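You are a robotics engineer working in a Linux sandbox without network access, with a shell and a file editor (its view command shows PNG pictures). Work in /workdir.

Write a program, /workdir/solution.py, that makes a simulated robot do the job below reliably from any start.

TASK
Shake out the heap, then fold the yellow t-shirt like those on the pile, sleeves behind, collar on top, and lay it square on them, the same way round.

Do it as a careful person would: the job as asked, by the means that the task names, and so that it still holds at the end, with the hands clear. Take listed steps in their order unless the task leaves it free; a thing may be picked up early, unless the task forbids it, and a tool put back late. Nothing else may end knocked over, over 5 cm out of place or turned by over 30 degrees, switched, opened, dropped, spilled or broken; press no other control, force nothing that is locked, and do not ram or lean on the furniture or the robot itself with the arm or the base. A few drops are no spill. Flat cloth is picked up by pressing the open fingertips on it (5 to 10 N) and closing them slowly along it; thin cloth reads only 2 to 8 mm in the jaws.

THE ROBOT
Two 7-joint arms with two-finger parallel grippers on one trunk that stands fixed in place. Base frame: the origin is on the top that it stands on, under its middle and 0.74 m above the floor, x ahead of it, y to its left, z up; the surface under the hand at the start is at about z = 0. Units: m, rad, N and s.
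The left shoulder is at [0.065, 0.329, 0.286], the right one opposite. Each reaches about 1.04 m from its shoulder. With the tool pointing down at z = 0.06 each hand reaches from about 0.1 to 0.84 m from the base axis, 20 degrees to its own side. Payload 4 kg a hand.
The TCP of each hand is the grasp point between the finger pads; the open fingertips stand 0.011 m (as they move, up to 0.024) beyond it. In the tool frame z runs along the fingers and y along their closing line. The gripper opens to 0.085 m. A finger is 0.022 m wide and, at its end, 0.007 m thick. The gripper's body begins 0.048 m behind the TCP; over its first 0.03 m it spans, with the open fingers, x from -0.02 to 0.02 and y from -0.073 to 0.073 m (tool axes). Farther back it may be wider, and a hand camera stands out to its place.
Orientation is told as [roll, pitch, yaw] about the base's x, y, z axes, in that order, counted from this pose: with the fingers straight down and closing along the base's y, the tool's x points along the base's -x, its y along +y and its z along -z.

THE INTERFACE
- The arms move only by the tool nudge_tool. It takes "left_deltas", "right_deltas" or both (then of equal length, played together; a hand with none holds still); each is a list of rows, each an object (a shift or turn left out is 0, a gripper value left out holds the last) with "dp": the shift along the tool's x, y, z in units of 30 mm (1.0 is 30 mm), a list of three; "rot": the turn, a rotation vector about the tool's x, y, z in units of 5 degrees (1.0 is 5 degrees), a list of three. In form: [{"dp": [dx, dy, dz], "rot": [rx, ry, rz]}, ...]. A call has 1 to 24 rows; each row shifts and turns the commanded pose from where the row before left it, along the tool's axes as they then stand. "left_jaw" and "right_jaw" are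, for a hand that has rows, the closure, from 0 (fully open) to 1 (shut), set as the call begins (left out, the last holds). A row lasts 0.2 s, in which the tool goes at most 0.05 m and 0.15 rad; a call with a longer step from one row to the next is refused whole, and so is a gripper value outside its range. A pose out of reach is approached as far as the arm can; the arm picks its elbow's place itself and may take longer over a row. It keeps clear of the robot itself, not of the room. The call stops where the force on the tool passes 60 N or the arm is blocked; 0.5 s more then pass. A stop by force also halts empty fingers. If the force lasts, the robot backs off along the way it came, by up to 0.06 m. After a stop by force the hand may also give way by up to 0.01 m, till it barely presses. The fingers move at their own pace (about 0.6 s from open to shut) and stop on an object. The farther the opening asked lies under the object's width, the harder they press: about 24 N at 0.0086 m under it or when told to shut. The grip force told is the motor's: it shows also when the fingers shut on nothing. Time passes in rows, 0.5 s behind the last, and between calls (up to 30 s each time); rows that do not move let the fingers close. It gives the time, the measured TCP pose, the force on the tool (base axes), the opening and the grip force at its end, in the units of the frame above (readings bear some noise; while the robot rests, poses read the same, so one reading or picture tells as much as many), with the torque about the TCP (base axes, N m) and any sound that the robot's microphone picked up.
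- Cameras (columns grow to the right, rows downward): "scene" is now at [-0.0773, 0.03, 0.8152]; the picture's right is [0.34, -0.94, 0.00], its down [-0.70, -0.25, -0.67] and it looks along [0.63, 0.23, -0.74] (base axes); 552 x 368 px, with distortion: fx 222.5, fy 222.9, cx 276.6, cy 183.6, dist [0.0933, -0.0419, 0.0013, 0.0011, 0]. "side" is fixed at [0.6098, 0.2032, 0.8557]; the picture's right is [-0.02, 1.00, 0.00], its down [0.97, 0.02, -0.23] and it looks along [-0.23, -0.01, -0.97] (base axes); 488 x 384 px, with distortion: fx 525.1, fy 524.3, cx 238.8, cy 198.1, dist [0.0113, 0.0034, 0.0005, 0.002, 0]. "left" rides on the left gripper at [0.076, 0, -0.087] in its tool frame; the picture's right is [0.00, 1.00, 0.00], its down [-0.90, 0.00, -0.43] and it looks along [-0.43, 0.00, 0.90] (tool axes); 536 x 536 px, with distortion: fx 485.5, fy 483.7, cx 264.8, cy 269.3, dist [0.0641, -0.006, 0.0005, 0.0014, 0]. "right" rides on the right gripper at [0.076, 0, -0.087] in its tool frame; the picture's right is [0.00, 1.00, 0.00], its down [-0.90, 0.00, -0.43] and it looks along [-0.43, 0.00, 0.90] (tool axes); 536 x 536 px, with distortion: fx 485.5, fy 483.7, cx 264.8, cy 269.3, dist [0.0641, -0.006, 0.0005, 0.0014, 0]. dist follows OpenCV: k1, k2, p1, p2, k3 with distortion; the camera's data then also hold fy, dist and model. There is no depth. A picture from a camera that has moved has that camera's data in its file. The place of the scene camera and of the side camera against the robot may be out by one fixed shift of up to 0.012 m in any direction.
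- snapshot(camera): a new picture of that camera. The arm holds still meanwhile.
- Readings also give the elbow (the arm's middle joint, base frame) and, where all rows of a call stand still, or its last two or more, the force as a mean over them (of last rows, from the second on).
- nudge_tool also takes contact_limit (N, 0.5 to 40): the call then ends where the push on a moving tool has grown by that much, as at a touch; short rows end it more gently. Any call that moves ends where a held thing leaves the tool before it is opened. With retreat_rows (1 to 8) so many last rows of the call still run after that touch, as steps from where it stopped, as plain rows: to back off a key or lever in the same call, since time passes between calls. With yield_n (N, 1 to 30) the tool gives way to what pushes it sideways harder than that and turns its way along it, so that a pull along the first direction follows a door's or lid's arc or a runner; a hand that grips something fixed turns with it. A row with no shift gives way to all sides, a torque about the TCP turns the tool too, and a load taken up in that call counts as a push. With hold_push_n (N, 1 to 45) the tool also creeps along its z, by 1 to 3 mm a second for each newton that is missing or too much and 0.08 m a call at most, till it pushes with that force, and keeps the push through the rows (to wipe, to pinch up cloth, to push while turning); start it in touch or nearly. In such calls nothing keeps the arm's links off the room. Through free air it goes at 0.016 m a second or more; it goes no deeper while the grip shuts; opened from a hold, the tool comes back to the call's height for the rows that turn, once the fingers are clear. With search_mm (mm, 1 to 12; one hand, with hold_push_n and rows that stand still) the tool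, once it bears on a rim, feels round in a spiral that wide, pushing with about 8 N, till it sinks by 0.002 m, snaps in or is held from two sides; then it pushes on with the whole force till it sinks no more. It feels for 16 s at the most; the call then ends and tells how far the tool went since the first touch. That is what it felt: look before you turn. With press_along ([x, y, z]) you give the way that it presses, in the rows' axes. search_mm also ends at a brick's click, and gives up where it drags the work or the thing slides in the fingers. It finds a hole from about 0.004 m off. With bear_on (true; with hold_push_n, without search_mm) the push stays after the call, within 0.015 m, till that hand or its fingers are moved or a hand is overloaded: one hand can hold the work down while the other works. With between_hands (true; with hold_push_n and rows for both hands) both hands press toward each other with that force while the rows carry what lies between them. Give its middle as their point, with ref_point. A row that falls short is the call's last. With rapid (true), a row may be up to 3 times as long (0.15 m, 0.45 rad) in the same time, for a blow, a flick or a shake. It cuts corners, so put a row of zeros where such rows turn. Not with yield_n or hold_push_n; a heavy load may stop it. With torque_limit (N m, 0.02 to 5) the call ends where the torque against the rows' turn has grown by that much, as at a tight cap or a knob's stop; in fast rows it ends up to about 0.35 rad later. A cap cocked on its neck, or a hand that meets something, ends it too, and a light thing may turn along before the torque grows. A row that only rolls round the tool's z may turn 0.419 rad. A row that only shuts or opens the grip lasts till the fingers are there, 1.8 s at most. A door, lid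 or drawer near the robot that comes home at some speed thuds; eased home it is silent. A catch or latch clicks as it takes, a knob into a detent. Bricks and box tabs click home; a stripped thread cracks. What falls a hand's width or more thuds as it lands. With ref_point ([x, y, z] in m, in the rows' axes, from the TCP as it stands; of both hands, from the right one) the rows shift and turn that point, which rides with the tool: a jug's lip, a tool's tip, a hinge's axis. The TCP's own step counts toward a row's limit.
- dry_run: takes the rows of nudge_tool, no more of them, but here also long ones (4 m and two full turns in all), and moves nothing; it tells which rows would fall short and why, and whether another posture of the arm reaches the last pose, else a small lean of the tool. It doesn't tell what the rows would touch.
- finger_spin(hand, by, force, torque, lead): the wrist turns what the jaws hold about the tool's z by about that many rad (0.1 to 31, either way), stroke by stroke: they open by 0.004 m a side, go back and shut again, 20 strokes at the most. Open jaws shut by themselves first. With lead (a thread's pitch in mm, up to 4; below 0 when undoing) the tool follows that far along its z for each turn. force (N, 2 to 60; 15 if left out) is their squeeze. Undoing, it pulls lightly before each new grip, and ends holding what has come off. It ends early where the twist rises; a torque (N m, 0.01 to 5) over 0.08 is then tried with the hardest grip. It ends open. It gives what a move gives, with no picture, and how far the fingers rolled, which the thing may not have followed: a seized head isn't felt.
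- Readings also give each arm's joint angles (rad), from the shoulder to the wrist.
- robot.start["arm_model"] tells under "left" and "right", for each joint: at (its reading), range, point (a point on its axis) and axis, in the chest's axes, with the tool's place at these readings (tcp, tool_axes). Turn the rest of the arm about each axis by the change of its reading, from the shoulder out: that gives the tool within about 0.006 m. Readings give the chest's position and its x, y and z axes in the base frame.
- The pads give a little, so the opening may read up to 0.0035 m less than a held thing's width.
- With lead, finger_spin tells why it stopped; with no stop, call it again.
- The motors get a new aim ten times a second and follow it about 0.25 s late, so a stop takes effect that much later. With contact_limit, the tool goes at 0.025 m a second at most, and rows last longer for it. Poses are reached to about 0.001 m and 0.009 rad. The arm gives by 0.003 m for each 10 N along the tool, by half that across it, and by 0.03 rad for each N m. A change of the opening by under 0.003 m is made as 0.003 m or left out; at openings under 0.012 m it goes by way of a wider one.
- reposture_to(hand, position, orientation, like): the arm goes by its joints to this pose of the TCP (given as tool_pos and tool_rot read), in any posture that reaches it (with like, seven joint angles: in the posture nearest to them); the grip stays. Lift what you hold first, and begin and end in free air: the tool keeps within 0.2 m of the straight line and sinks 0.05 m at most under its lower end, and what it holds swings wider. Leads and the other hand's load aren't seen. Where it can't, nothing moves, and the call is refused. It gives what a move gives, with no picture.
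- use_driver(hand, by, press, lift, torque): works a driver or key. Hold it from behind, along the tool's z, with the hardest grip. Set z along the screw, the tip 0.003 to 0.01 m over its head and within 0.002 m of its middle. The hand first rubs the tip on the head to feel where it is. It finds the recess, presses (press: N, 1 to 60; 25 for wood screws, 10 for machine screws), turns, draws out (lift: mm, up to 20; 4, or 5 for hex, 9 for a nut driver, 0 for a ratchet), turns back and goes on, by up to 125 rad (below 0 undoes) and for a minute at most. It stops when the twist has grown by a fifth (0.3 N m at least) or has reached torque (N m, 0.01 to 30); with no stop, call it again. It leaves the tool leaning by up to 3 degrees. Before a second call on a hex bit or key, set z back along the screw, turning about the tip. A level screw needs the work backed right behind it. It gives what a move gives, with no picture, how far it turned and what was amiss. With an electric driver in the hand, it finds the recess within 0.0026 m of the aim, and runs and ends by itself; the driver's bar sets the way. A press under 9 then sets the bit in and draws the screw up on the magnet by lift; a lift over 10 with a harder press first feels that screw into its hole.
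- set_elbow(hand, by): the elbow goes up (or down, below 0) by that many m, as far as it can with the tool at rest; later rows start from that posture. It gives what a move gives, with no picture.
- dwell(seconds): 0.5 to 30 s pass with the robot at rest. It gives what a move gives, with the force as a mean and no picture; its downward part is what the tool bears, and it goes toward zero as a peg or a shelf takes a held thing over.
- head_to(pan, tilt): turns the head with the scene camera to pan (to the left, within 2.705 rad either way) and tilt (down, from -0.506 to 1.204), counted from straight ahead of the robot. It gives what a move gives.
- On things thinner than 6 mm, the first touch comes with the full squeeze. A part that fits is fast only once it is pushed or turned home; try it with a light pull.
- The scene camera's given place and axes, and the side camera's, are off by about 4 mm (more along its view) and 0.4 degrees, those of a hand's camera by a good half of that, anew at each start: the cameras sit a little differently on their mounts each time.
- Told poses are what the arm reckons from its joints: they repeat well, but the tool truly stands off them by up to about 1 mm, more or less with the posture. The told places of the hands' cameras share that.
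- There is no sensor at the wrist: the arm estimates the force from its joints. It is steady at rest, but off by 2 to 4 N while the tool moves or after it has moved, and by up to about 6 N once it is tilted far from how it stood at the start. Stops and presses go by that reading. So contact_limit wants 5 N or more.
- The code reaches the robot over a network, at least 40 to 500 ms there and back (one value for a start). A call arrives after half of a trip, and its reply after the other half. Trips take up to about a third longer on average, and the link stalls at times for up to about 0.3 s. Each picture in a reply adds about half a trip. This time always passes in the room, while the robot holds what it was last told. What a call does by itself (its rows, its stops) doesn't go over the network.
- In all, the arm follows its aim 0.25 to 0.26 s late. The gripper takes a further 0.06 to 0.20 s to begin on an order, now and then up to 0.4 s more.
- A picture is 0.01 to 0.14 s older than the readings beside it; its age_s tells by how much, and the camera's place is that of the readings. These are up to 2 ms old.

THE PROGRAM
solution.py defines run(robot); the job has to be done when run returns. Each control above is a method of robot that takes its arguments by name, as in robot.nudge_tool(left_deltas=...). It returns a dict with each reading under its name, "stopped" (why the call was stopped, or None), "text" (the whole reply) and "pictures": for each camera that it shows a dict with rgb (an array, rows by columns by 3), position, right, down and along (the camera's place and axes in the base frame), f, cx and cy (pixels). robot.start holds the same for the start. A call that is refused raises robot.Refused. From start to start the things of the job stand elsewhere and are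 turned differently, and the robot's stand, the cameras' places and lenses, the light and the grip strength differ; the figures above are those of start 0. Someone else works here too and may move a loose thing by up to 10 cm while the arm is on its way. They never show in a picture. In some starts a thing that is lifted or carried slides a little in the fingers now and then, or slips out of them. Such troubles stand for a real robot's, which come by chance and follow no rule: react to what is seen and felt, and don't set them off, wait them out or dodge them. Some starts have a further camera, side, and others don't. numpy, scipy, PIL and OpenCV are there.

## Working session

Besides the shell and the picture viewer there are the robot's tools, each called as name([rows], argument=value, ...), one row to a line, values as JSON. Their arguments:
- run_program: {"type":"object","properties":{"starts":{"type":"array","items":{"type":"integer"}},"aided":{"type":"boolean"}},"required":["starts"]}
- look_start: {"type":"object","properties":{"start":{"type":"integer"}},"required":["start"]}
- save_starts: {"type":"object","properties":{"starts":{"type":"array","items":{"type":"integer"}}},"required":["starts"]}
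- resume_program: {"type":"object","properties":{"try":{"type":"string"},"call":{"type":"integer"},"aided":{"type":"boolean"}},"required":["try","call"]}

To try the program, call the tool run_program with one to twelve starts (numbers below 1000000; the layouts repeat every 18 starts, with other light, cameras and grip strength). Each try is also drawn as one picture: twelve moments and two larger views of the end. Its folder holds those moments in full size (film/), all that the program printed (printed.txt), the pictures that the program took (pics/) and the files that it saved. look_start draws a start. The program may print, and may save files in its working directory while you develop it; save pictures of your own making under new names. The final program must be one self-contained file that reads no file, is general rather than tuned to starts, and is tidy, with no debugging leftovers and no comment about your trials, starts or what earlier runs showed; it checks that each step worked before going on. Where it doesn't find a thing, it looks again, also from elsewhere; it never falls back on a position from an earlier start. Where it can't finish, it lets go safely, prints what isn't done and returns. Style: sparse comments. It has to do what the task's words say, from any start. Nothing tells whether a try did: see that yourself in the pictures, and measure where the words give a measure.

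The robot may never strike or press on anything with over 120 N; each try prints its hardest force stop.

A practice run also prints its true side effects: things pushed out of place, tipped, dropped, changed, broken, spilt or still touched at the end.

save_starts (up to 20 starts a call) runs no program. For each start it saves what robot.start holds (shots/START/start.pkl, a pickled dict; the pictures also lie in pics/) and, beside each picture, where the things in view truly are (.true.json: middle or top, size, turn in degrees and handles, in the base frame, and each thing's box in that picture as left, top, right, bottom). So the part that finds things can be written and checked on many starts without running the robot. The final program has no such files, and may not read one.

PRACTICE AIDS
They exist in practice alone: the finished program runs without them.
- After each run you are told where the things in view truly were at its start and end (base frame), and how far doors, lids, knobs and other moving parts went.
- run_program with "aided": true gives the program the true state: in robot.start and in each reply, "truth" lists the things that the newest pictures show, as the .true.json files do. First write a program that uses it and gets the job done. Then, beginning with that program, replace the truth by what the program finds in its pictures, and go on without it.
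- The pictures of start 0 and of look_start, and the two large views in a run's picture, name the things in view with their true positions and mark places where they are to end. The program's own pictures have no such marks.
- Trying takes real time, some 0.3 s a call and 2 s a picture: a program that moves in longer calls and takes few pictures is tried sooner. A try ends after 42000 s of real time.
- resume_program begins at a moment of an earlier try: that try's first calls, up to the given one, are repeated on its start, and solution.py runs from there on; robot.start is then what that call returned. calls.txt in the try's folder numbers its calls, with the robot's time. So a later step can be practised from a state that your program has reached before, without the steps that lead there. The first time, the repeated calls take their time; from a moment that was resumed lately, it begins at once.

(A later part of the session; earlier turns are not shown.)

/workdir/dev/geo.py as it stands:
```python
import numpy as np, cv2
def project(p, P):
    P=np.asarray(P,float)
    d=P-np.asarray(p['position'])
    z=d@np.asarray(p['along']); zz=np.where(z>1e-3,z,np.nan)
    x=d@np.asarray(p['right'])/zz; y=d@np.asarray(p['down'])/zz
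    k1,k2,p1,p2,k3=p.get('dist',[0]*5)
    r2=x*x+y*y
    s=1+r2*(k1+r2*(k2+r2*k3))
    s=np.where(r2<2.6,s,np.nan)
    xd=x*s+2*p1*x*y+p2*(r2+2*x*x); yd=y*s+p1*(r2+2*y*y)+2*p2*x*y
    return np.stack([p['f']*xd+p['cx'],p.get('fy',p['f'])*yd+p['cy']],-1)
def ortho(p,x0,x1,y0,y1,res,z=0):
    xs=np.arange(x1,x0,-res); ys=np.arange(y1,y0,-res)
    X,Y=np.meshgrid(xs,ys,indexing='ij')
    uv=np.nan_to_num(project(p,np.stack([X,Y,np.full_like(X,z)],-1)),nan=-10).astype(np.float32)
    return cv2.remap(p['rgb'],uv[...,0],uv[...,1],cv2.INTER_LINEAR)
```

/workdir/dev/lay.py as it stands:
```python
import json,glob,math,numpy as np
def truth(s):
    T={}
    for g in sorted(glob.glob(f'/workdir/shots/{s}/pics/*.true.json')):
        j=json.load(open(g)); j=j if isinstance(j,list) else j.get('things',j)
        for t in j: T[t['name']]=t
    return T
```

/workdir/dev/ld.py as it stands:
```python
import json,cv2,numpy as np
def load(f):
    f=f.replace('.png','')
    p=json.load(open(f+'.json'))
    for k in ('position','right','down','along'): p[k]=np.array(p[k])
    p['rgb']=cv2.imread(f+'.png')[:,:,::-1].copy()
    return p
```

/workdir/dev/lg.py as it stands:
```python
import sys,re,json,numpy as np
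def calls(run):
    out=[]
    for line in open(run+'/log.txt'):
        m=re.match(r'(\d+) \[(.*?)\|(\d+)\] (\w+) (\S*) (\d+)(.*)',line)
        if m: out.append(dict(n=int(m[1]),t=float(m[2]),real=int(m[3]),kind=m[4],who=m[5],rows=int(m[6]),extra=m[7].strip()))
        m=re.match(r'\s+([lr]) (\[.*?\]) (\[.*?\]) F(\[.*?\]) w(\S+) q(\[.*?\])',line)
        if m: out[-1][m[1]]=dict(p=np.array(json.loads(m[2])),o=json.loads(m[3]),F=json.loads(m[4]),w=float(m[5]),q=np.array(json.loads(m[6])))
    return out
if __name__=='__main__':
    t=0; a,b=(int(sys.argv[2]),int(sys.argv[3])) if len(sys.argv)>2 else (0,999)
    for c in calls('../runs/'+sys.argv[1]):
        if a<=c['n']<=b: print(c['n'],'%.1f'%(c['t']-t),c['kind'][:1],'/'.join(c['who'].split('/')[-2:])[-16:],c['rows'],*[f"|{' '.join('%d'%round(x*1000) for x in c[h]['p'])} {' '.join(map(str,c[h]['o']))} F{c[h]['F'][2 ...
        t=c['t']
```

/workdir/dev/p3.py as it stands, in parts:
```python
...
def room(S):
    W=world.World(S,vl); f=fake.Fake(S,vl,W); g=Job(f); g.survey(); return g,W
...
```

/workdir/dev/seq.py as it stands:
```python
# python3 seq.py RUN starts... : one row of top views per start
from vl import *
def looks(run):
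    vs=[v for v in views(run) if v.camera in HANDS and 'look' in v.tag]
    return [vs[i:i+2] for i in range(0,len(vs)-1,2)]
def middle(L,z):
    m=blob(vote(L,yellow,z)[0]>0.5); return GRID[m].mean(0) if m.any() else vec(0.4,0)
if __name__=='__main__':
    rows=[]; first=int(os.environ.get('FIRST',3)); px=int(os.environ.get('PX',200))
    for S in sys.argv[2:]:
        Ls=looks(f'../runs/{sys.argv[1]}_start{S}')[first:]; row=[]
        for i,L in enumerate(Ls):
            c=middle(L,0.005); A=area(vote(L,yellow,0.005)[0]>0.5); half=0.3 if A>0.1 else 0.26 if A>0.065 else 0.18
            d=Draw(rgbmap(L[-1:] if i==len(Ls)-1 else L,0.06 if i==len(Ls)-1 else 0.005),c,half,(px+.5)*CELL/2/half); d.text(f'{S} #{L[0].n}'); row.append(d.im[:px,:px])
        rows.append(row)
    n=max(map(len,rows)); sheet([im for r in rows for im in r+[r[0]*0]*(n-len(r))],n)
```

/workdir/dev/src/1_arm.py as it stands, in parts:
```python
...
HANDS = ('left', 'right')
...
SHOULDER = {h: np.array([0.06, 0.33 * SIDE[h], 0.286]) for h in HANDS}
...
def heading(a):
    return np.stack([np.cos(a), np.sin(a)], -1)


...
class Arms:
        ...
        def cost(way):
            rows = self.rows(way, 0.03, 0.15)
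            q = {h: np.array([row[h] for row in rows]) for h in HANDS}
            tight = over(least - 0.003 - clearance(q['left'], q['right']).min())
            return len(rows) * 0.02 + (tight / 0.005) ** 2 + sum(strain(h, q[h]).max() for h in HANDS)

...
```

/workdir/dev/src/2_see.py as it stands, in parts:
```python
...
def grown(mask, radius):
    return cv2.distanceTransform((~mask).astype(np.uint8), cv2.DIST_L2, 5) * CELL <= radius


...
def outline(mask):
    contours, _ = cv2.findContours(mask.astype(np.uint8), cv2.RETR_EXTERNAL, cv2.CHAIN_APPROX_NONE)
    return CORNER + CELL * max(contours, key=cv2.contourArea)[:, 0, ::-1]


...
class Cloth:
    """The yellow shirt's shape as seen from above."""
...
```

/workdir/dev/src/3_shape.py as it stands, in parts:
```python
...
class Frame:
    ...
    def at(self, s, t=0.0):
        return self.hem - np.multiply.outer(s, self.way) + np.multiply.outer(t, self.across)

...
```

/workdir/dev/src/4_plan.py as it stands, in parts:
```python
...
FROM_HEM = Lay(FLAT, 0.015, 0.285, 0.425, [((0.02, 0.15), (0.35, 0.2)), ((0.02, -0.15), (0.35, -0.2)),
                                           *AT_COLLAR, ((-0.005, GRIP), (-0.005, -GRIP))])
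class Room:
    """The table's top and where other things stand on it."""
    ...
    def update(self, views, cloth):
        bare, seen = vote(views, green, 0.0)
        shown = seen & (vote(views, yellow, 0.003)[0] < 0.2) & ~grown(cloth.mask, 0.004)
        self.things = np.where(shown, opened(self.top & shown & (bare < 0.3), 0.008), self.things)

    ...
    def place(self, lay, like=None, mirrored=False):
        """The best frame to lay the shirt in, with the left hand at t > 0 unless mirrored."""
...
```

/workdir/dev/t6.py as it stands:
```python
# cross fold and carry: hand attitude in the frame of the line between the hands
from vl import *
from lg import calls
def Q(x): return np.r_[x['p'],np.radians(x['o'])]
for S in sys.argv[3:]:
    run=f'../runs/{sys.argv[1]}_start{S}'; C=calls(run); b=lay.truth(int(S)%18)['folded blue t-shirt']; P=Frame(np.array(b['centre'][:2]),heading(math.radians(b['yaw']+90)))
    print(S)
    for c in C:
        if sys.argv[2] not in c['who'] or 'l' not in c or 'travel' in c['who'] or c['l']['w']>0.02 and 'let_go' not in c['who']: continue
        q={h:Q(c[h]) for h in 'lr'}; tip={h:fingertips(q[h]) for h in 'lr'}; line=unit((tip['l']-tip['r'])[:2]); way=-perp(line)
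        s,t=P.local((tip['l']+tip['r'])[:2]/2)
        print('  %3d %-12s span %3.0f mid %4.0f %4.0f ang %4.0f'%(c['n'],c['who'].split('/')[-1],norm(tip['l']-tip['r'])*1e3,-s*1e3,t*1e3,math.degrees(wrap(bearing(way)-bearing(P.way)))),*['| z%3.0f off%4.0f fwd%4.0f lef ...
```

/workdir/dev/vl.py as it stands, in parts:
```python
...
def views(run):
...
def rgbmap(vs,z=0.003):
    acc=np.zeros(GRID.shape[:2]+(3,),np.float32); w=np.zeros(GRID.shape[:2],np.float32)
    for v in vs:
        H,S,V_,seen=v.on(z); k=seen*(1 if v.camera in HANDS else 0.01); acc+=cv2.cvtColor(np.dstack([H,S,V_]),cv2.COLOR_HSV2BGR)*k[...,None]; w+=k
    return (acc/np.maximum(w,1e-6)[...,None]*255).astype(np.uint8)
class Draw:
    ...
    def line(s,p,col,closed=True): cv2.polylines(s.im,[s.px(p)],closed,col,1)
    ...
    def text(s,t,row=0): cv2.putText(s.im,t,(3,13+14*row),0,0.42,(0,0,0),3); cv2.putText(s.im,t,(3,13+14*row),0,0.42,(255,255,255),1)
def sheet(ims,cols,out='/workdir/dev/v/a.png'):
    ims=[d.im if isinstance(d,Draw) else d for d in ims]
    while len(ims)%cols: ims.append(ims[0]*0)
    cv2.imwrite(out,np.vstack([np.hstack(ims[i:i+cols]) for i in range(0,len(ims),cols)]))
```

```bash
cd /workdir/dev; python3 t6.py 012 carry_packet 252 253 254 255 258 259 260 261 262 263 266 | cut -c1-170; H=1 python3 hm.py 012 253:12 254:8 255:8 258:10 259:8 260:10 261:8 262:10 263:8 266:8
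```

```text
252
   89 pinch        span 127 mid  332   72 ang  -52 | z  5 off   3 fwd  -8 left  -5 w 6.8 | z  9 off   3 fwd  -9 left  15 w 9.6 
   90 let_go       span 128 mid  349   50 ang  -51 | z 74 off   1 fwd  -8 left  -6 w39.6 | z 81 off   1 fwd -12 left  21 w39.6 
  105 pinch        span 125 mid  319   88 ang  -49 | z  4 off  -0 fwd  -9 left  -6 w 7.6 | z  9 off   1 fwd  -9 left  16 w 8.4 
  106 carry_packet span 128 mid  256  157 ang  -49 | z132 off   1 fwd  -4 left  -9 w 6.4 | z136 off   1 fwd -12 left  10 w 8.4 
  107 lay_packet   span 132 mid  -96    2 ang    0 | z247 off   1 fwd  -3 left  -6 w 6.4 | z250 off   2 fwd  -9 left  13 w 8.0 
  111 lay_packet   span 130 mid   50    3 ang    1 | z 68 off   1 fwd -32 left  -9 w 6.4 | z 70 off   1 fwd -31 left   6 w 8.0 
  112 let_go       span 130 mid   77    2 ang    0 | z155 off   1 fwd -35 left -16 w40.4 | z154 off   2 fwd -25 left   3 w40.0 
253
   84 pinch        span 132 mid  310   87 ang  -50 | z  9 off   7 fwd  -8 left  -5 w 6.4 | z  8 off   1 fwd  -9 left  11 w 5.8 
   85 let_go       span 131 mid  328   64 ang  -48 | z 77 off   5 fwd  -8 left  -6 w40.3 | z 80 off   0 fwd  -8 left  11 w40.6 
   99 pinch        span 133 mid  296   99 ang  -49 | z  9 off   6 fwd  -8 left  -6 w 7.0 | z  9 off   0 fwd  -8 left  11 w 6.1 
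  100 let_go       span 132 mid  313   76 ang  -48 | z 78 off   5 fwd  -8 left  -6 w40.3 | z 82 off  -1 fwd  -9 left  10 w40.0 
  114 pinch        span 122 mid  282  115 ang  -50 | z  9 off  13 fwd  -7 left  -6 w 9.0 | z  9 off -10 fwd  -7 left  12 w 8.0 
  115 carry_packet span 123 mid  219  183 ang  -49 | z134 off  12 fwd  -2 left  -7 w 8.0 | z137 off -11 fwd   4 left  13 w 7.0 
  116 lay_packet   span 126 mid  -95  -11 ang    3 | z257 off  11 fwd -34 left  -7 w 7.7 | z255 off -11 fwd  -3 left   6 w 6.7 
  120 lay_packet   span 124 mid   53   -5 ang    2 | z 73 off  13 fwd -38 left  -8 w 7.7 | z 75 off -10 fwd -31 left  10 w 6.7 
  121 let_go       span 125 mid   81   -5 ang    2 | z160 off  13 fwd -38 left  -8 w39.7 | z160 off -10 fwd -31 left  10 w39.7 
254
   85 pinch        span 125 mid -152  316 ang   46 | z  9 off -18 fwd  -5 left  13 w 9.2 | z  9 off -18 fwd   1 left  33 w 8.2 
   86 carry_packet span 126 mid -214  248 ang   47 | z132 off -19 fwd   4 left  -9 w 8.2 | z133 off -19 fwd   5 left  13 w 7.5 
   87 lay_packet   span 127 mid  -97    4 ang   -0 | z241 off -19 fwd   3 left  -6 w 7.5 | z242 off -19 fwd  -6 left  13 w 7.5 
   88 raise_elbows span 127 mid  -97    4 ang   -0 | z241 off -19 fwd   3 left  -6 w 7.5 | z242 off -19 fwd  -6 left  13 w 7.5 right hand out of reach, approached as far 
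   92 lay_packet   span 128 mid   49    5 ang   -1 | z 64 off -17 fwd -26 left  -4 w 7.5 | z 62 off -18 fwd -12 left  17 w 7.5 
   93 let_go       span 127 mid   77    5 ang    0 | z145 off -19 fwd -26 left  -4 w39.4 | z141 off -19 fwd -12 left  18 w40.5 
255
   86 pinch        span 121 mid  293  214 ang  -22 | z  7 off  18 fwd  -5 left -12 w 7.6 | z  7 off   1 fwd  -9 left   6 w 8.9 
   87 carry_packet span 127 mid  206  245 ang  -21 | z132 off  17 fwd   2 left  -7 w 6.9 | z132 off   0 fwd -11 left  11 w 7.9 
   88 lay_packet   span 126 mid -100   -1 ang   -1 | z251 off  18 fwd  -0 left -13 w 6.9 | z250 off   1 fwd -27 left   0 w 7.9 
   92 lay_packet   span 127 mid   44   -0 ang   -1 | z 71 off  18 fwd -20 left  -8 w 6.9 | z 73 off   1 fwd -41 left   7 w 7.6 
   93 let_go       span 126 mid   71   -0 ang   -1 | z152 off  18 fwd -21 left  -8 w39.6 | z162 off   1 fwd -41 left   7 w39.6 
258
   87 pinch        span 126 mid  318  161 ang  -43 | z 10 off  19 fwd  -4 left -13 w 6.8 | z  7 off   1 fwd  -9 left   5 w 7.6 
   88 let_go       span 131 mid  338  142 ang  -42 | z 80 off  18 fwd  -1 left -18 w39.5 | z 74 off   0 fwd  -8 left   5 w40.5 
  103 pinch        span 117 mid  303  173 ang  -44 | z  9 off  13 fwd  -6 left -12 w 8.0 | z  8 off   2 fwd  -9 left  11 w 8.7 
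  104 carry_packet span 120 mid  232  234 ang  -43 | z136 off  12 fwd  -3 left -10 w 7.6 | z133 off   1 fwd  -7 left  12 w 8.4 
  105 lay_packet   span 118 mid  -96    1 ang   -1 | z249 off  12 fwd  -1 left  -7 w 7.2 | z249 off   1 fwd -19 left  11 w 8.0 
  109 lay_packet   span 118 mid   52    2 ang   -0 | z 71 off  12 fwd -31 left -16 w 6.8 | z 67 off   0 fwd -32 left   6 w 7.6 
  110 let_go       span 119 mid   79    3 ang   -0 | z158 off  12 fwd -31 left -16 w40.1 | z153 off   0 fwd -32 left   6 w39.5 
259
   86 pinch        span 131 mid  308  174 ang  -34 | z  7 off  12 fwd  -6 left -11 w 7.2 | z  7 off   1 fwd  -9 left   5 w 8.4 
   87 carry_packet span 133 mid  233  222 ang  -33 | z126 off  11 fwd   2 left  -6 w 6.0 | z130 off   0 fwd -12 left  10 w 8.4 
   88 lay_packet   span 133 mid  -94    1 ang    2 | z240 off  11 fwd  -1 left  -7 w 6.0 | z249 off  -1 fwd -26 left  13 w 8.0 
   92 lay_packet   span 134 mid   44    3 ang    2 | z 69 off  11 fwd -29 left  -7 w 6.0 | z 74 off  -1 fwd -40 left   8 w 8.0 
   93 let_go       span 135 mid   73    4 ang    2 | z152 off  11 fwd -29 left  -7 w40.0 | z164 off  -1 fwd -40 left   8 w40.0 
260
   84 pinch        span 130 mid   95  186 ang  -97 | z 11 off   2 fwd  -8 left -26 w 8.0 | z  8 off -15 fwd  -5 left  12 w 2.7 
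   85 let_go       span 130 mid   92  158 ang  -97 | z 87 off   2 fwd  -8 left -26 w39.9 | z 83 off -16 fwd -12 left  14 w39.7 
   99 pinch        span 125 mid  104  198 ang  -95 | z 13 off   7 fwd  -5 left -27 w 7.1 | z  7 off -15 fwd  -6 left  12 w 7.1 
  100 carry_packet span 126 mid  108  289 ang  -95 | z133 off   7 fwd   3 left -15 w 7.1 | z136 off -15 fwd  -7 left  24 w 7.1 
  101 lay_packet   span 123 mid   -4  137 ang  -44 | z256 off   6 fwd -19 left -24 w 7.1 | z253 off -17 fwd  25 left   2 w 6.3 
  102 lay_packet   span 124 mid -103    2 ang   -0 | z251 off   6 fwd   1 left -16 w 6.7 | z255 off -16 fwd  -5 left  25 w 5.3 
  106 lay_packet   span 122 mid   39    2 ang   -0 | z 78 off   6 fwd -27 left -18 w 6.7 | z 79 off -16 fwd -33 left  22 w 5.3 
  107 let_go       span 123 mid   67    2 ang    0 | z164 off   6 fwd -27 left -18 w39.7 | z168 off -16 fwd -24 left  26 w39.9 
261
   88 pinch        span 128 mid  208  248 ang  -17 | z 10 off -11 fwd -10 left  -8 w 7.7 | z  8 off  -5 fwd  -8 left  12 w 8.4 
   89 carry_packet span 130 mid  120  273 ang  -17 | z132 off -11 fwd  -6 left  -4 w 6.5 | z132 off  -5 fwd   2 left  10 w 7.7 
   90 lay_packet   span 131 mid  -89  -16 ang    4 | z253 off -12 fwd  -4 left -15 w 6.5 | z255 off  -6 fwd -29 left   7 w 7.2 
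   91 raise_elbows span 131 mid  -89  -16 ang    4 | z252 off -12 fwd  -4 left -15 w 6.5 | z255 off  -6 fwd -30 left   7 w 7.2 left hand out of reach, approached as far a
   95 lay_packet   span 132 mid   53   -7 ang    3 | z 76 off -11 fwd -33 left  -7 w 6.0 | z 76 off  -6 fwd -30 left   8 w 7.2 
   96 let_go       span 131 mid   82   -5 ang    3 | z162 off -11 fwd -24 left -11 w40.1 | z160 off  -6 fwd -30 left   8 w40.3 
262
   83 pinch        span 125 mid  345  134 ang  -42 | z  8 off  18 fwd  -3 left -18 w 6.3 | z  9 off   1 fwd  -9 left   0 w 8.4 
   84 let_go       span 129 mid  364  115 ang  -41 | z 81 off  17 fwd  -0 left -24 w40.3 | z 73 off   0 fwd  -9 left  -0 w40.3 
   99 pinch        span 119 mid  331  147 ang  -41 | z  6 off  12 fwd  -6 left -12 w 8.0 | z  8 off  -5 fwd  -9 left   7 w 7.1 
  100 carry_packet span 125 mid  259  206 ang  -40 | z133 off  11 fwd   3 left  -6 w 7.6 | z133 off  -6 fwd -11 left  11 w 6.7 
  101 lay_packet   span 123 mid  -98    3 ang   -2 | z247 off  12 fwd  -2 left  -7 w 7.6 | z244 off  -5 fwd -17 left  12 w 6.3 
  105 lay_packet   span 122 mid   48    4 ang   -1 | z 68 off  11 fwd -30 left -10 w 7.6 | z 65 off  -6 fwd -39 left   7 w 6.3 
  106 let_go       span 123 mid   76    4 ang   -2 | z155 off  12 fwd -32 left -17 w40.7 | z152 off  -5 fwd -32 left   5 w40.3 
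263
   86 pinch        span 114 mid  291  225 ang  -25 | z  8 off  17 fwd  -4 left -13 w 7.2 | z  6 off  -5 fwd  -8 left   6 w 7.9 
   87 carry_packet span 120 mid  207  262 ang  -25 | z132 off  18 fwd   5 left -13 w 6.7 | z129 off  -5 fwd  -5 left  12 w 7.6 
   88 lay_packet   span 120 mid  -97    5 ang   -4 | z251 off  18 fwd   0 left  -7 w 6.7 | z252 off  -5 fwd -20 left  13 w 7.6 
   92 lay_packet   span 119 mid   45   -0 ang   -3 | z 76 off  17 fwd -28 left -15 w 6.7 | z 73 off  -6 fwd -34 left   6 w 7.6 
   93 let_go       span 120 mid   73   -1 ang   -3 | z161 off  17 fwd -28 left -14 w39.6 | z159 off  -6 fwd -34 left   6 w40.4 
266
   85 pinch        span 124 mid  328  198 ang  -29 | z  7 off   8 fwd  -7 left -16 w 7.1 | z  9 off  -9 fwd  -5 left  22 w 8.5 
   86 carry_packet span 126 mid  241  240 ang  -27 | z138 off   6 fwd   9 left -19 w 6.9 | z138 off -12 fwd  -2 left  21 w 7.6 
   87 lay_packet   span 127 mid  -98    3 ang    1 | z266 off   6 fwd -30 left -39 w 6.9 | z260 off -11 fwd  -7 left  -7 w 7.6 
   91 lay_packet   span 126 mid   54    2 ang    1 | z 76 off   6 fwd -28 left -21 w 6.9 | z 77 off -12 fwd -33 left  21 w 7.1 
   92 let_go       span 127 mid   82    3 ang    1 | z164 off   6 fwd -28 left -21 w40.7 | z165 off -11 fwd -33 left  20 w40.5 
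253 edges vs pile (mm, + sticks out): collar -9 fold 15 left -3 right 26 fill 0.86 thick p5/50/95 [-36.  32.  52.]
254 edges vs pile (mm, + sticks out): collar -5 fold 15 left 23 right 15 fill 0.79 thick p5/50/95 [-38.   7.  16.]
255 edges vs pile (mm, + sticks out): collar -7 fold 5 left 14 right 18 fill 0.81 thick p5/50/95 [19. 29. 35.]
258 edges vs pile (mm, + sticks out): collar -20 fold 9 left 8 right 8 fill 0.71 thick p5/50/95 [-40.  31.  41.]
259 edges vs pile (mm, + sticks out): collar 2 fold 15 left 12 right 18 fill 0.82 thick p5/50/95 [ 5. 28. 32.]
260 edges vs pile (mm, + sticks out): collar -14 fold 22 left 11 right 15 fill 0.83 thick p5/50/95 [-13.  35.  42.]
261 edges vs pile (mm, + sticks out): collar -5 fold -1 left -1 right 30 fill 0.67 thick p5/50/95 [-50.  19.  59.]
262 edges vs pile (mm, + sticks out): collar -5 fold 8 left 10 right 15 fill 0.86 thick p5/50/95 [-17.  26.  31.]
263 edges vs pile (mm, + sticks out): collar 12 fold 5 left 9 right 18 fill 0.80 thick p5/50/95 [-17.  31.  40.]
266 edges vs pile (mm, + sticks out): collar -2 fold 27 left 13 right 15 fill 0.64 thick p5/50/95 [34. 40. 44.]
```

View /workdir/dev/v/a.png

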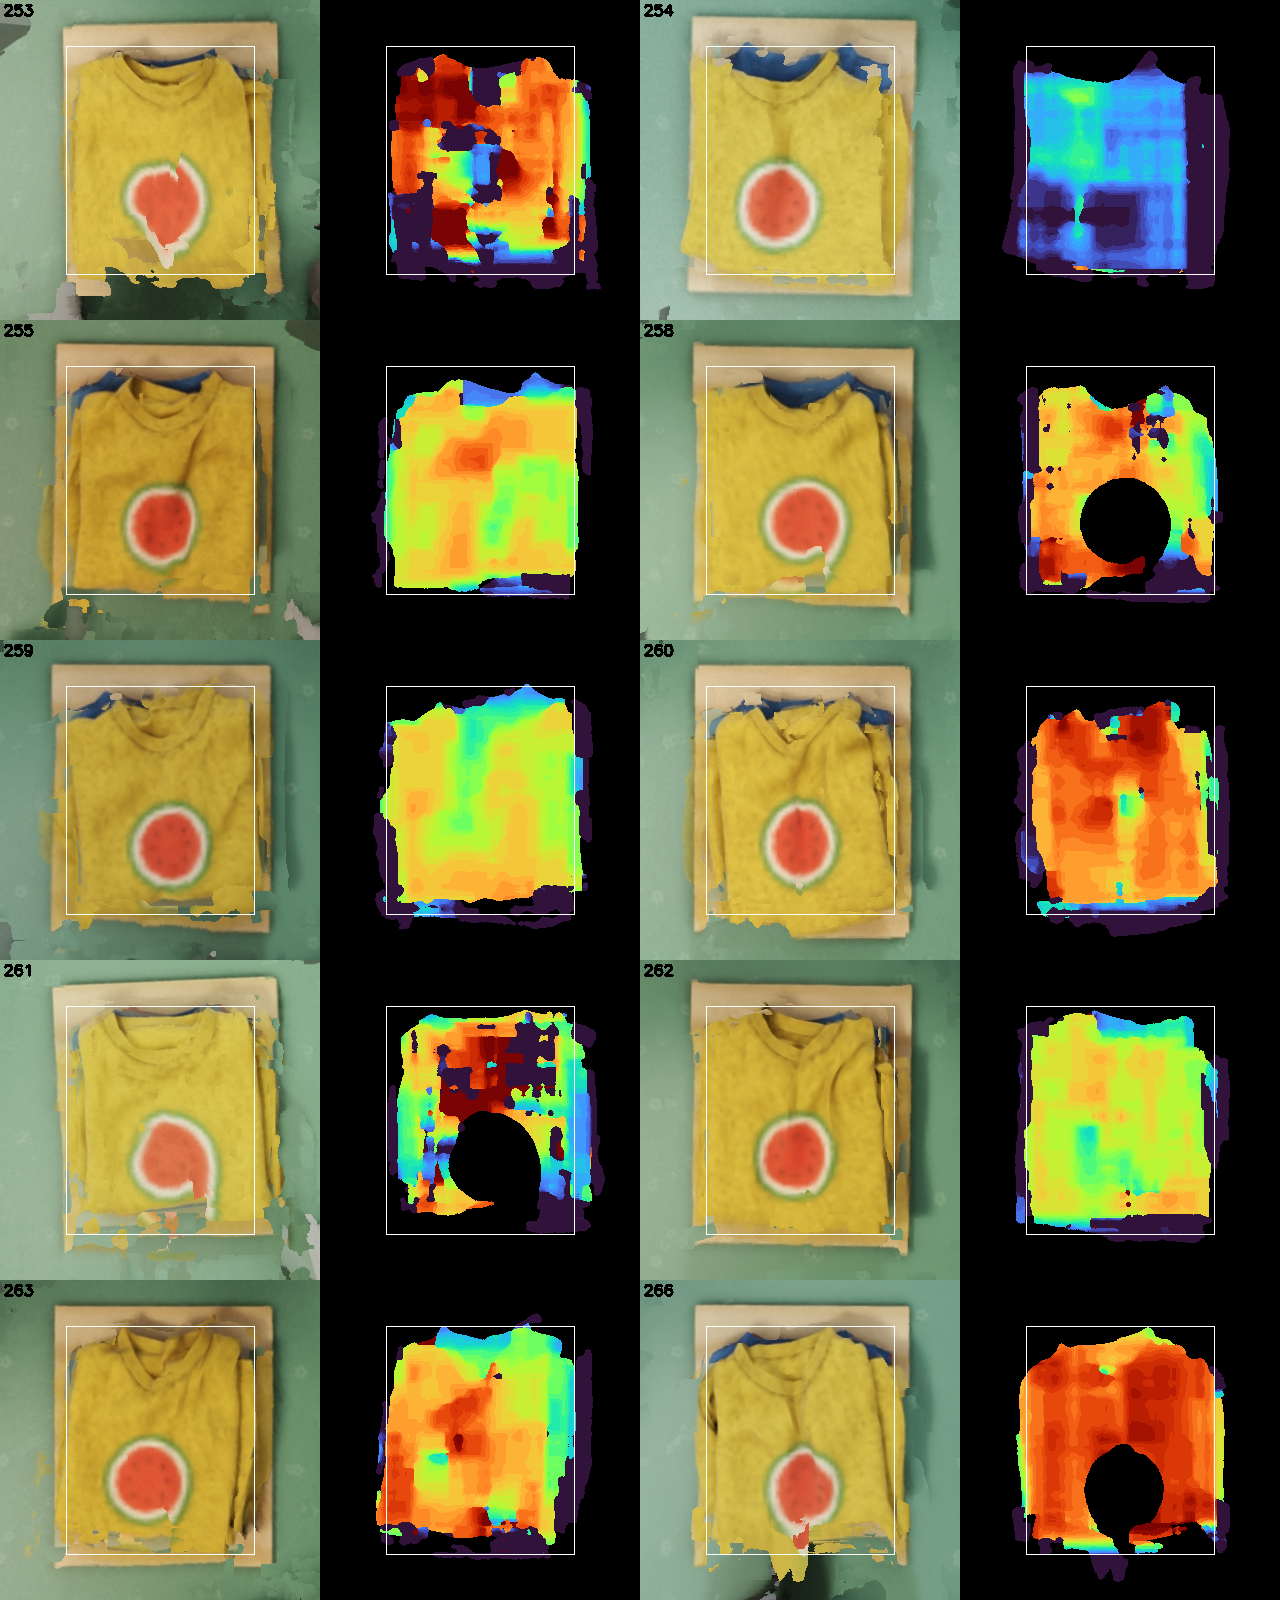

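```bash
cd /workdir/dev; for s in 255 259 262 266 253 260; do echo == $s; grep -A2 -E "fold_across/(pinch/pinch 4|fold_over [0-9])" ../runs/012_start$s/log.txt | tail -6 | cut -c1-170; done; python3 - <<'E'
import pickle,numpy as np; s=pickle.load(open('/workdir/shots/0/start.pkl','rb')); print(np.round(s['arm_model']['left']['range'],2).tolist())
E
cat o1.py | head -40; cat vl.py
```

```text
== 255
69 [138.3|3003] nudge fold/fold/attempt/attempt/logged/<lambda>/fold_across/pinch/pinch 4
      l [0.2552, 0.2765, 0.0287] [231, -15, -28] F[-0.2, -0.2, 7.4] w0.0036 q[-0.22, 0.71, 0.15, 2.4, -0.82, 0.65, 0.26]
      r [0.1886, 0.1383, 0.0274] [-112, 6, -2] F[2.2, 0.1, 8.8] w0.005 q[1.26, 0.79, -0.17, 1.7, 0.37, 0.7, -0.48]
70 [142.6|3239] nudge fold/fold/attempt/attempt/logged/<lambda>/fold_across/fold_over 18
      l [0.5792, 0.1465, 0.0409] [265, -8, -29] F[1.4, -0.5, 2.0] w0.0036 q[0.22, 0.95, 0.29, 1.44, -0.86, 1.1, -0.99]
      r [0.5347, -0.0032, 0.0359] [-112, -5, 3] F[-2.8, 0.5, 6.6] w0.0043 q[0.4, 0.98, -0.32, 1.26, 0.21, 0.99, 0.48]
== 259
68 [129.3|3057] nudge fold/fold/attempt/attempt/logged/<lambda>/fold_across/pinch/pinch 4
      l [0.2639, 0.1983, 0.0293] [232, -14, -28] F[2.1, 0.1, 8.8] w0.0024 q[-0.08, 0.71, -0.04, 2.42, -1.0, 0.55, 0.14]
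      r [0.1997, 0.0617, 0.0269] [-111, 6, -2] F[2.0, -0.3, 10.7] w0.004 q[1.11, 0.71, -0.29, 1.95, 0.57, 0.58, -0.62]
69 [133.6|3268] nudge fold/fold/attempt/attempt/logged/<lambda>/fold_across/fold_over 18
      l [0.6019, 0.0699, 0.0391] [266, -8, -29] F[0.2, 0.0, 1.3] w0.0024 q[0.31, 1.0, 0.24, 1.29, -0.84, 1.09, -1.19]
      r [0.5584, -0.078, 0.0359] [-111, -5, 2] F[-1.2, -0.5, 3.8] w0.0036 q[0.18, 0.98, -0.48, 1.31, 0.38, 1.0, 0.51]
== 262
67 [136.7|2942] nudge fold/fold/attempt/attempt/logged/<lambda>/fold_across/pinch/pinch 4
      l [0.3324, 0.1971, 0.0285] [231, -2, -12] F[0.6, 0.6, 5.6] w0.0036 q[0.05, 0.59, -0.24, 2.37, -0.44, 0.18, -0.7]
      r [0.2666, 0.0632, 0.028] [-112, 6, -2] F[2.2, 0.6, 7.5] w0.0048 q[1.03, 0.73, -0.2, 1.87, 0.45, 0.59, -0.37]
68 [141.0|3129] nudge fold/fold/attempt/attempt/logged/<lambda>/fold_across/fold_over 18
      l [0.6594, 0.0656, 0.0415] [265, -6, -8] F[-1.9, 0.6, 2.9] w0.0032 q[0.4, 1.12, 0.2, 0.86, -0.37, 1.25, -1.67]
      r [0.6146, -0.0779, 0.0387] [-112, -5, 2] F[0.9, 2.9, 4.5] w0.0044 q[0.24, 1.05, -0.35, 1.07, 0.26, 1.12, 0.63]
== 266
68 [148.5|3580] nudge fold/fold/attempt/attempt/logged/<lambda>/fold_across/pinch/pinch 4
      l [0.2487, 0.3885, 0.0291] [237, -6, -21] F[0.0, -0.1, 7.2] w0.0032 q[-0.64, 0.62, 0.03, 2.42, -0.53, 0.48, 0.2]
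      r [0.1833, 0.2445, 0.0282] [-95, 9, 35] F[0.3, 0.3, 5.8] w0.0028 q[1.47, 0.81, 0.14, 2.01, 0.15, -0.32, -0.08]
69 [152.9|3800] nudge fold/fold/attempt/attempt/logged/<lambda>/fold_across/fold_over 18
      l [0.5807, 0.2536, 0.0405] [259, -9, -18] F[-1.3, -0.2, 0.8] w0.0032 q[0.06, 0.92, 0.17, 1.39, -0.5, 1.08, -1.03]
      r [0.53, 0.1034, 0.0375] [-129, 17, 30] F[-1.1, 0.5, 1.1] w0.0028 q[0.41, 0.89, -0.34, 1.76, 0.31, -0.02, 0.02]
== 253
68 [172.2|3674] nudge fold/fold/attempt/attempt/logged/<lambda>/fold_across/pinch/pinch 4
      l [0.4609, 0.4251, 0.031] [210, 21, 5] F[0.6, -1.2, 6.4] w0.0048 q[-0.29, 0.62, -0.06, 2.35, -0.11, -0.22, -0.17]
      r [0.3332, 0.393, 0.03] [35, 21, 7] F[-2.6, 1.6, 6.6] w0.0035 q[1.27, 1.3, -0.27, 0.56, 0.65, 1.14, 2.2]
69 [176.9|3941] nudge fold/fold/attempt/attempt/logged/<lambda>/fold_across/fold_over 18
      l [0.5764, 0.0851, 0.0443] [187, 12, 8] F[0.0, -1.8, 2.4] w0.0045 q[0.69, 0.84, 0.21, 1.52, 0.12, 0.68, -0.76]
      r [0.4495, 0.0317, 0.0444] [1, 19, 6] F[-3.2, 0.5, 4.6] w0.0035 q[0.83, 0.72, -0.04, 1.88, 0.7, 0.32, 1.66]
== 260
69 [178.7|3534] nudge fold/fold/attempt/attempt/logged/<lambda>/fold_across/pinch/pinch 4
      l [0.3329, 0.3282, 0.0285] [209, -19, -18] F[0.7, -3.0, 8.8] w0.0032 q[-0.09, 0.73, 0.22, 2.08, -0.48, 0.84, 0.18]
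      r [0.2031, 0.2886, 0.0286] [0, -15, -6] F[-0.3, -1.1, 7.4] w0.004 q[1.11, 1.25, -0.44, 0.71, 0.19, 1.4, 1.8]
70 [183.3|3774] nudge fold/fold/attempt/attempt/logged/<lambda>/fold_across/fold_over 18
      l [0.4505, -0.035, 0.0437] [187, -27, 2] F[1.0, -1.8, 3.8] w0.0032 q[0.67, 1.12, 0.13, 0.96, -0.34, 1.51, -0.6]
      r [0.3096, -0.0747, 0.0401] [35, 6, -17] F[2.5, -1.0, 2.8] w0.0032 q[0.72, 0.73, -0.42, 1.98, 0.72, 0.85, 2.09]
[[-3.05, 3.05], [-2.2, 2.2], [-3.05, 3.05], [0.03, 2.53], [-3.05, 3.05], [-2.04, 2.04], [-3.05, 3.05]]
from geo import *; from ld import *
import sys
ims=[]
for f in sys.argv[1:]:
    p=load(f); im=ortho(p,0.1,0.7,-0.2,0.36,0.001,0.002)[:,:,::-1].copy()
    for x in np.arange(0.1,0.71,0.05): cv2.line(im,(0,int(round((0.7-x)*1000))),(8,int(round((0.7-x)*1000))),(255,255,255),1)
    ims.append(im)
cv2.imwrite('v/a.png',np.hstack(ims))
# load the views of a run with the readings from its log
import sys,glob,re,json,os
sys.path.insert(0,'/workdir/dev')
exec(''.join(open(f).read() for f in sorted(glob.glob('/workdir/dev/src/[1-7]*.py'))))
from ld import load
import lay
def views(run):
    pics=sorted(f for f in glob.glob(run+'/pics/*.png') if not os.path.basename(f).startswith('000_')); out=[]; rd={}; k=0; tag=''
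    for line in open(run+'/log.txt'):
        m=re.match(r'\s+([lr]) (\[.*?\]) (\[.*?\])',line)
        if m:
            h={'l':'left','r':'right'}[m[1]]; q=np.r_[json.loads(m[2]),np.radians(json.loads(m[3]))]; R=axes(q)
            rd=dict(rd); rd[h+'_tool_pos']=q[:3]; rd[h+'_tool_rot']=Rotation.from_matrix(R@DOWN).as_euler('xyz'); rd[h+'_elbow']=posture(h,q,R)[0]
        m=re.match(r'(\d+) snap (\w+)',line)
        if m and k<len(pics):
            v=View(m[2],load(pics[k]),rd); v.n=int(m[1]); v.file=pics[k]; v.tag=tag; out.append(v); k+=1
        m=re.match(r'\d+ \[.*?\] \w+ (\S*)',line)
        if m: tag=m[1]
    return out
def rgbmap(vs,z=0.003):
    acc=np.zeros(GRID.shape[:2]+(3,),np.float32); w=np.zeros(GRID.shape[:2],np.float32)
    for v in vs:
        H,S,V_,seen=v.on(z); k=seen*(1 if v.camera in HANDS else 0.01); acc+=cv2.cvtColor(np.dstack([H,S,V_]),cv2.COLOR_HSV2BGR)*k[...,None]; w+=k
    return (acc/np.maximum(w,1e-6)[...,None]*255).astype(np.uint8)
class Draw:
    def __init__(s,im,c,half,scale):
        s.c=np.array(c[:2]); s.half=half; s.k=scale/CELL; n=int(2*half*s.k)
        X,Y=np.meshgrid(s.c[0]+half-np.arange(n)/s.k,s.c[1]+half-np.arange(n)/s.k,indexing='ij')
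        s.im=cv2.remap(im,((Y-CORNER[1])/CELL).astype(np.float32),((X-CORNER[0])/CELL).astype(np.float32),cv2.INTER_LINEAR)
    def px(s,p): p=np.array(p)[...,:2]; return np.int32(np.round((s.c+s.half-p)*s.k))[...,::-1].copy()
    def line(s,p,col,closed=True): cv2.polylines(s.im,[s.px(p)],closed,col,1)
    def dot(s,p,col,r=3): cv2.circle(s.im,tuple(int(a) for a in s.px(p)),r,col,-1)
    def text(s,t,row=0): cv2.putText(s.im,t,(3,13+14*row),0,0.42,(0,0,0),3); cv2.putText(s.im,t,(3,13+14*row),0,0.42,(255,255,255),1)
def sheet(ims,cols,out='/workdir/dev/v/a.png'):
    ims=[d.im if isinstance(d,Draw) else d for d in ims]
    while len(ims)%cols: ims.append(ims[0]*0)
    cv2.imwrite(out,np.vstack([np.hstack(ims[i:i+cols]) for i in range(0,len(ims),cols)]))
```

```bash
cd /workdir/dev; cat p3.py; cat t7.py; python3 t7.py 012; cat > p4.py <<'E'
# survey map with the planned place, from real runs
from seq import *
ims=[]
for a in sys.argv[1:]:
    run='../runs/'+a; vs=views(run)[:3]; room=Room(vs); cloth=Cloth(vs,grown(room.top,0.03)); room.update(vs,cloth)
    f=room.place(FROM_HEM); d=Draw(rgbmap(vs),(0.4,0.05),0.72,0.5); d.line(f.at(*FROM_HEM.outline.T),(0,0,255)); d.line(outline(room.top),(255,255,255))
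    for h in HANDS: d.line(SHOULDER[h][:2]+0.72*heading(np.linspace(-1.6,1.6,30)),(255,0,0),False); d.line(SHOULDER[h][:2]+0.27*heading(np.linspace(-1.6,1.6,30)),(255,0,0),False)
    d.text('%s L%d cost %.1f'%(a[-3:],int(a.split('start')[1])%18,room.cost(f,FROM_HEM))); ims.append(d.im[60:300])
sheet(ims,4)
E
python3 p4.py 012_start252 012_start253 012_start254 012_start255 012_start256 009_start221 012_start258 012_start259 012_start260 012_start261 012_start262 012_start263 009_start228 011_start247 012_start266 011_start249 011_start250 011_start251
```

```text
import sys,types,time,pickle,os; sys.path.insert(0,'/workdir/dev')
import vl; from vl import *
import world,fake
def room(S):
    W=world.World(S,vl); f=fake.Fake(S,vl,W); g=Job(f); g.survey(); return g,W
if __name__=='__main__':
  vl.TRIES=int(os.environ.get('N',24)); ims=[]
  for S in map(int,sys.argv[2:]):
    g,W=room(S); R=g.room
    im=np.full(GRID.shape[:2]+(3,),60,np.uint8); im[R.top]=(150,190,130); im[R.things]=(120,50,110)
    d=Draw(im,(0.42,0.12),0.55,0.39); d.text(str(S))
    for p in (*SHOULDER.values(),vec(0,0)): d.dot(p,(0,0,0),9)
    t0=time.time(); F=R.place(FROM_HEM); t1=time.time(); G=R.place(FROM_CUFFS,F)
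    d.line(F.at(*FROM_HEM.outline.T),(0,0,255)); d.line(G.at(*FROM_CUFFS.outline.T),(255,0,0))
    parts=[]
    for a,b in FROM_HEM.pinches:
        P=[F.at(*a),F.at(*b)]; parts.append(R.pinch_cost(dict(zip(HANDS,P)),F.way,(.3,.3)) if a[0]==b[0] else R.share(P,F.across)[0])
    print(S,F.at(0.22).round(2),round(math.degrees(bearing(F.way))),'crowd/rough/total',np.round(F.parts,1),'pinches',np.round(parts,1),'| first',np.round(G.parts,1),'%.1fs'%(t1-t0),flush=True)
    ims.append(d)
  sheet(ims,len(ims)//3 if len(ims)>8 else len(ims),sys.argv[1])
# truth of hem corners / neck in the measured packet's frame (s from the fold edge)
from vl import *
for run in sorted(glob.glob(f'../runs/{sys.argv[1]}_start*')):
    T=None; out=[]
    for l in open(run+'/log.txt'):
        if l.startswith('   truth'):
            T=[json.loads(x) for x in re.findall(r'\[\[.*?\]\]|\[.*?\]',l)]
        if l.startswith('# patted'): break
        m=re.match(r'# packet \[(.*?)\] (\S+) size (\S+) (\S+) fill (\S+)',l)
        if m and T:
            c=vec(*map(float,m[1].split())); u=heading(math.radians(float(m[2]))); L=float(m[3]); f=lambda p:'%3.0f/%3.0f'%(((p[:2]-c)@u+L/2)*1e3,(p[:2]-c)@perp(u)*1e3)
            out.append('%s L%3.0f W%3.0f hem %s %s neck %s'%('P' if T[0][2]>0.04 else 't',L*1e3,float(m[4])*1e3,*[f(np.array(p)) for p in T[1][:2]+[T[2]]]))
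    print(run[-3:],' | '.join(out[:1]+[o for o in out if o[0]=='P'][:1]))
252 t L222 W218 hem 210/ 70 180/-60 neck 213/ 14 | P L206 W227 hem 200/ 90 180/-63 neck 188/  7
253 t L219 W191 hem 180/ 39 181/-51 neck 213/  3 | P L205 W200 hem 161/ 43 174/-43 neck 195/  6
254 t L227 W200 hem 162/ 55 180/-45 neck 221/  8 | P L218 W202 hem 169/ 50 174/-37 neck 184/ 21
255 t L232 W195 hem 178/ 25 186/-53 neck 218/ -3 | P L213 W195 hem 167/ 19 174/-52 neck 196/-21
256 
258 t L221 W185 hem 192/ 53 182/-35 neck 211/ -3 | P L207 W191 hem 184/ 52 172/-30 neck 181/  0
259 t L218 W203 hem 193/ 37 187/-49 neck 201/  1 | P L218 W205 hem 187/ 34 184/-51 neck 210/ -7
260 t L224 W188 hem 178/ 48 178/-44 neck 199/-11 | P L209 W192 hem 175/ 34 169/-44 neck 191/  2
261 t L221 W194 hem 177/ 55 193/-45 neck 209/  2 | P L204 W195 hem 165/ 56 176/-49 neck 198/  6
262 t L233 W198 hem 182/ 32 182/-46 neck 225/  3 | P L222 W195 hem 173/ 37 166/-42 neck 206/-13
263 t L227 W187 hem 180/ 23 186/-34 neck 210/  5 | P L223 W190 hem 175/ 25 192/-30 neck 206/  3
266 t L220 W207 hem 197/ 73 196/-46 neck 207/ 15 | P L222 W208 hem 191/ 72 181/-41 neck 209/ 17
```

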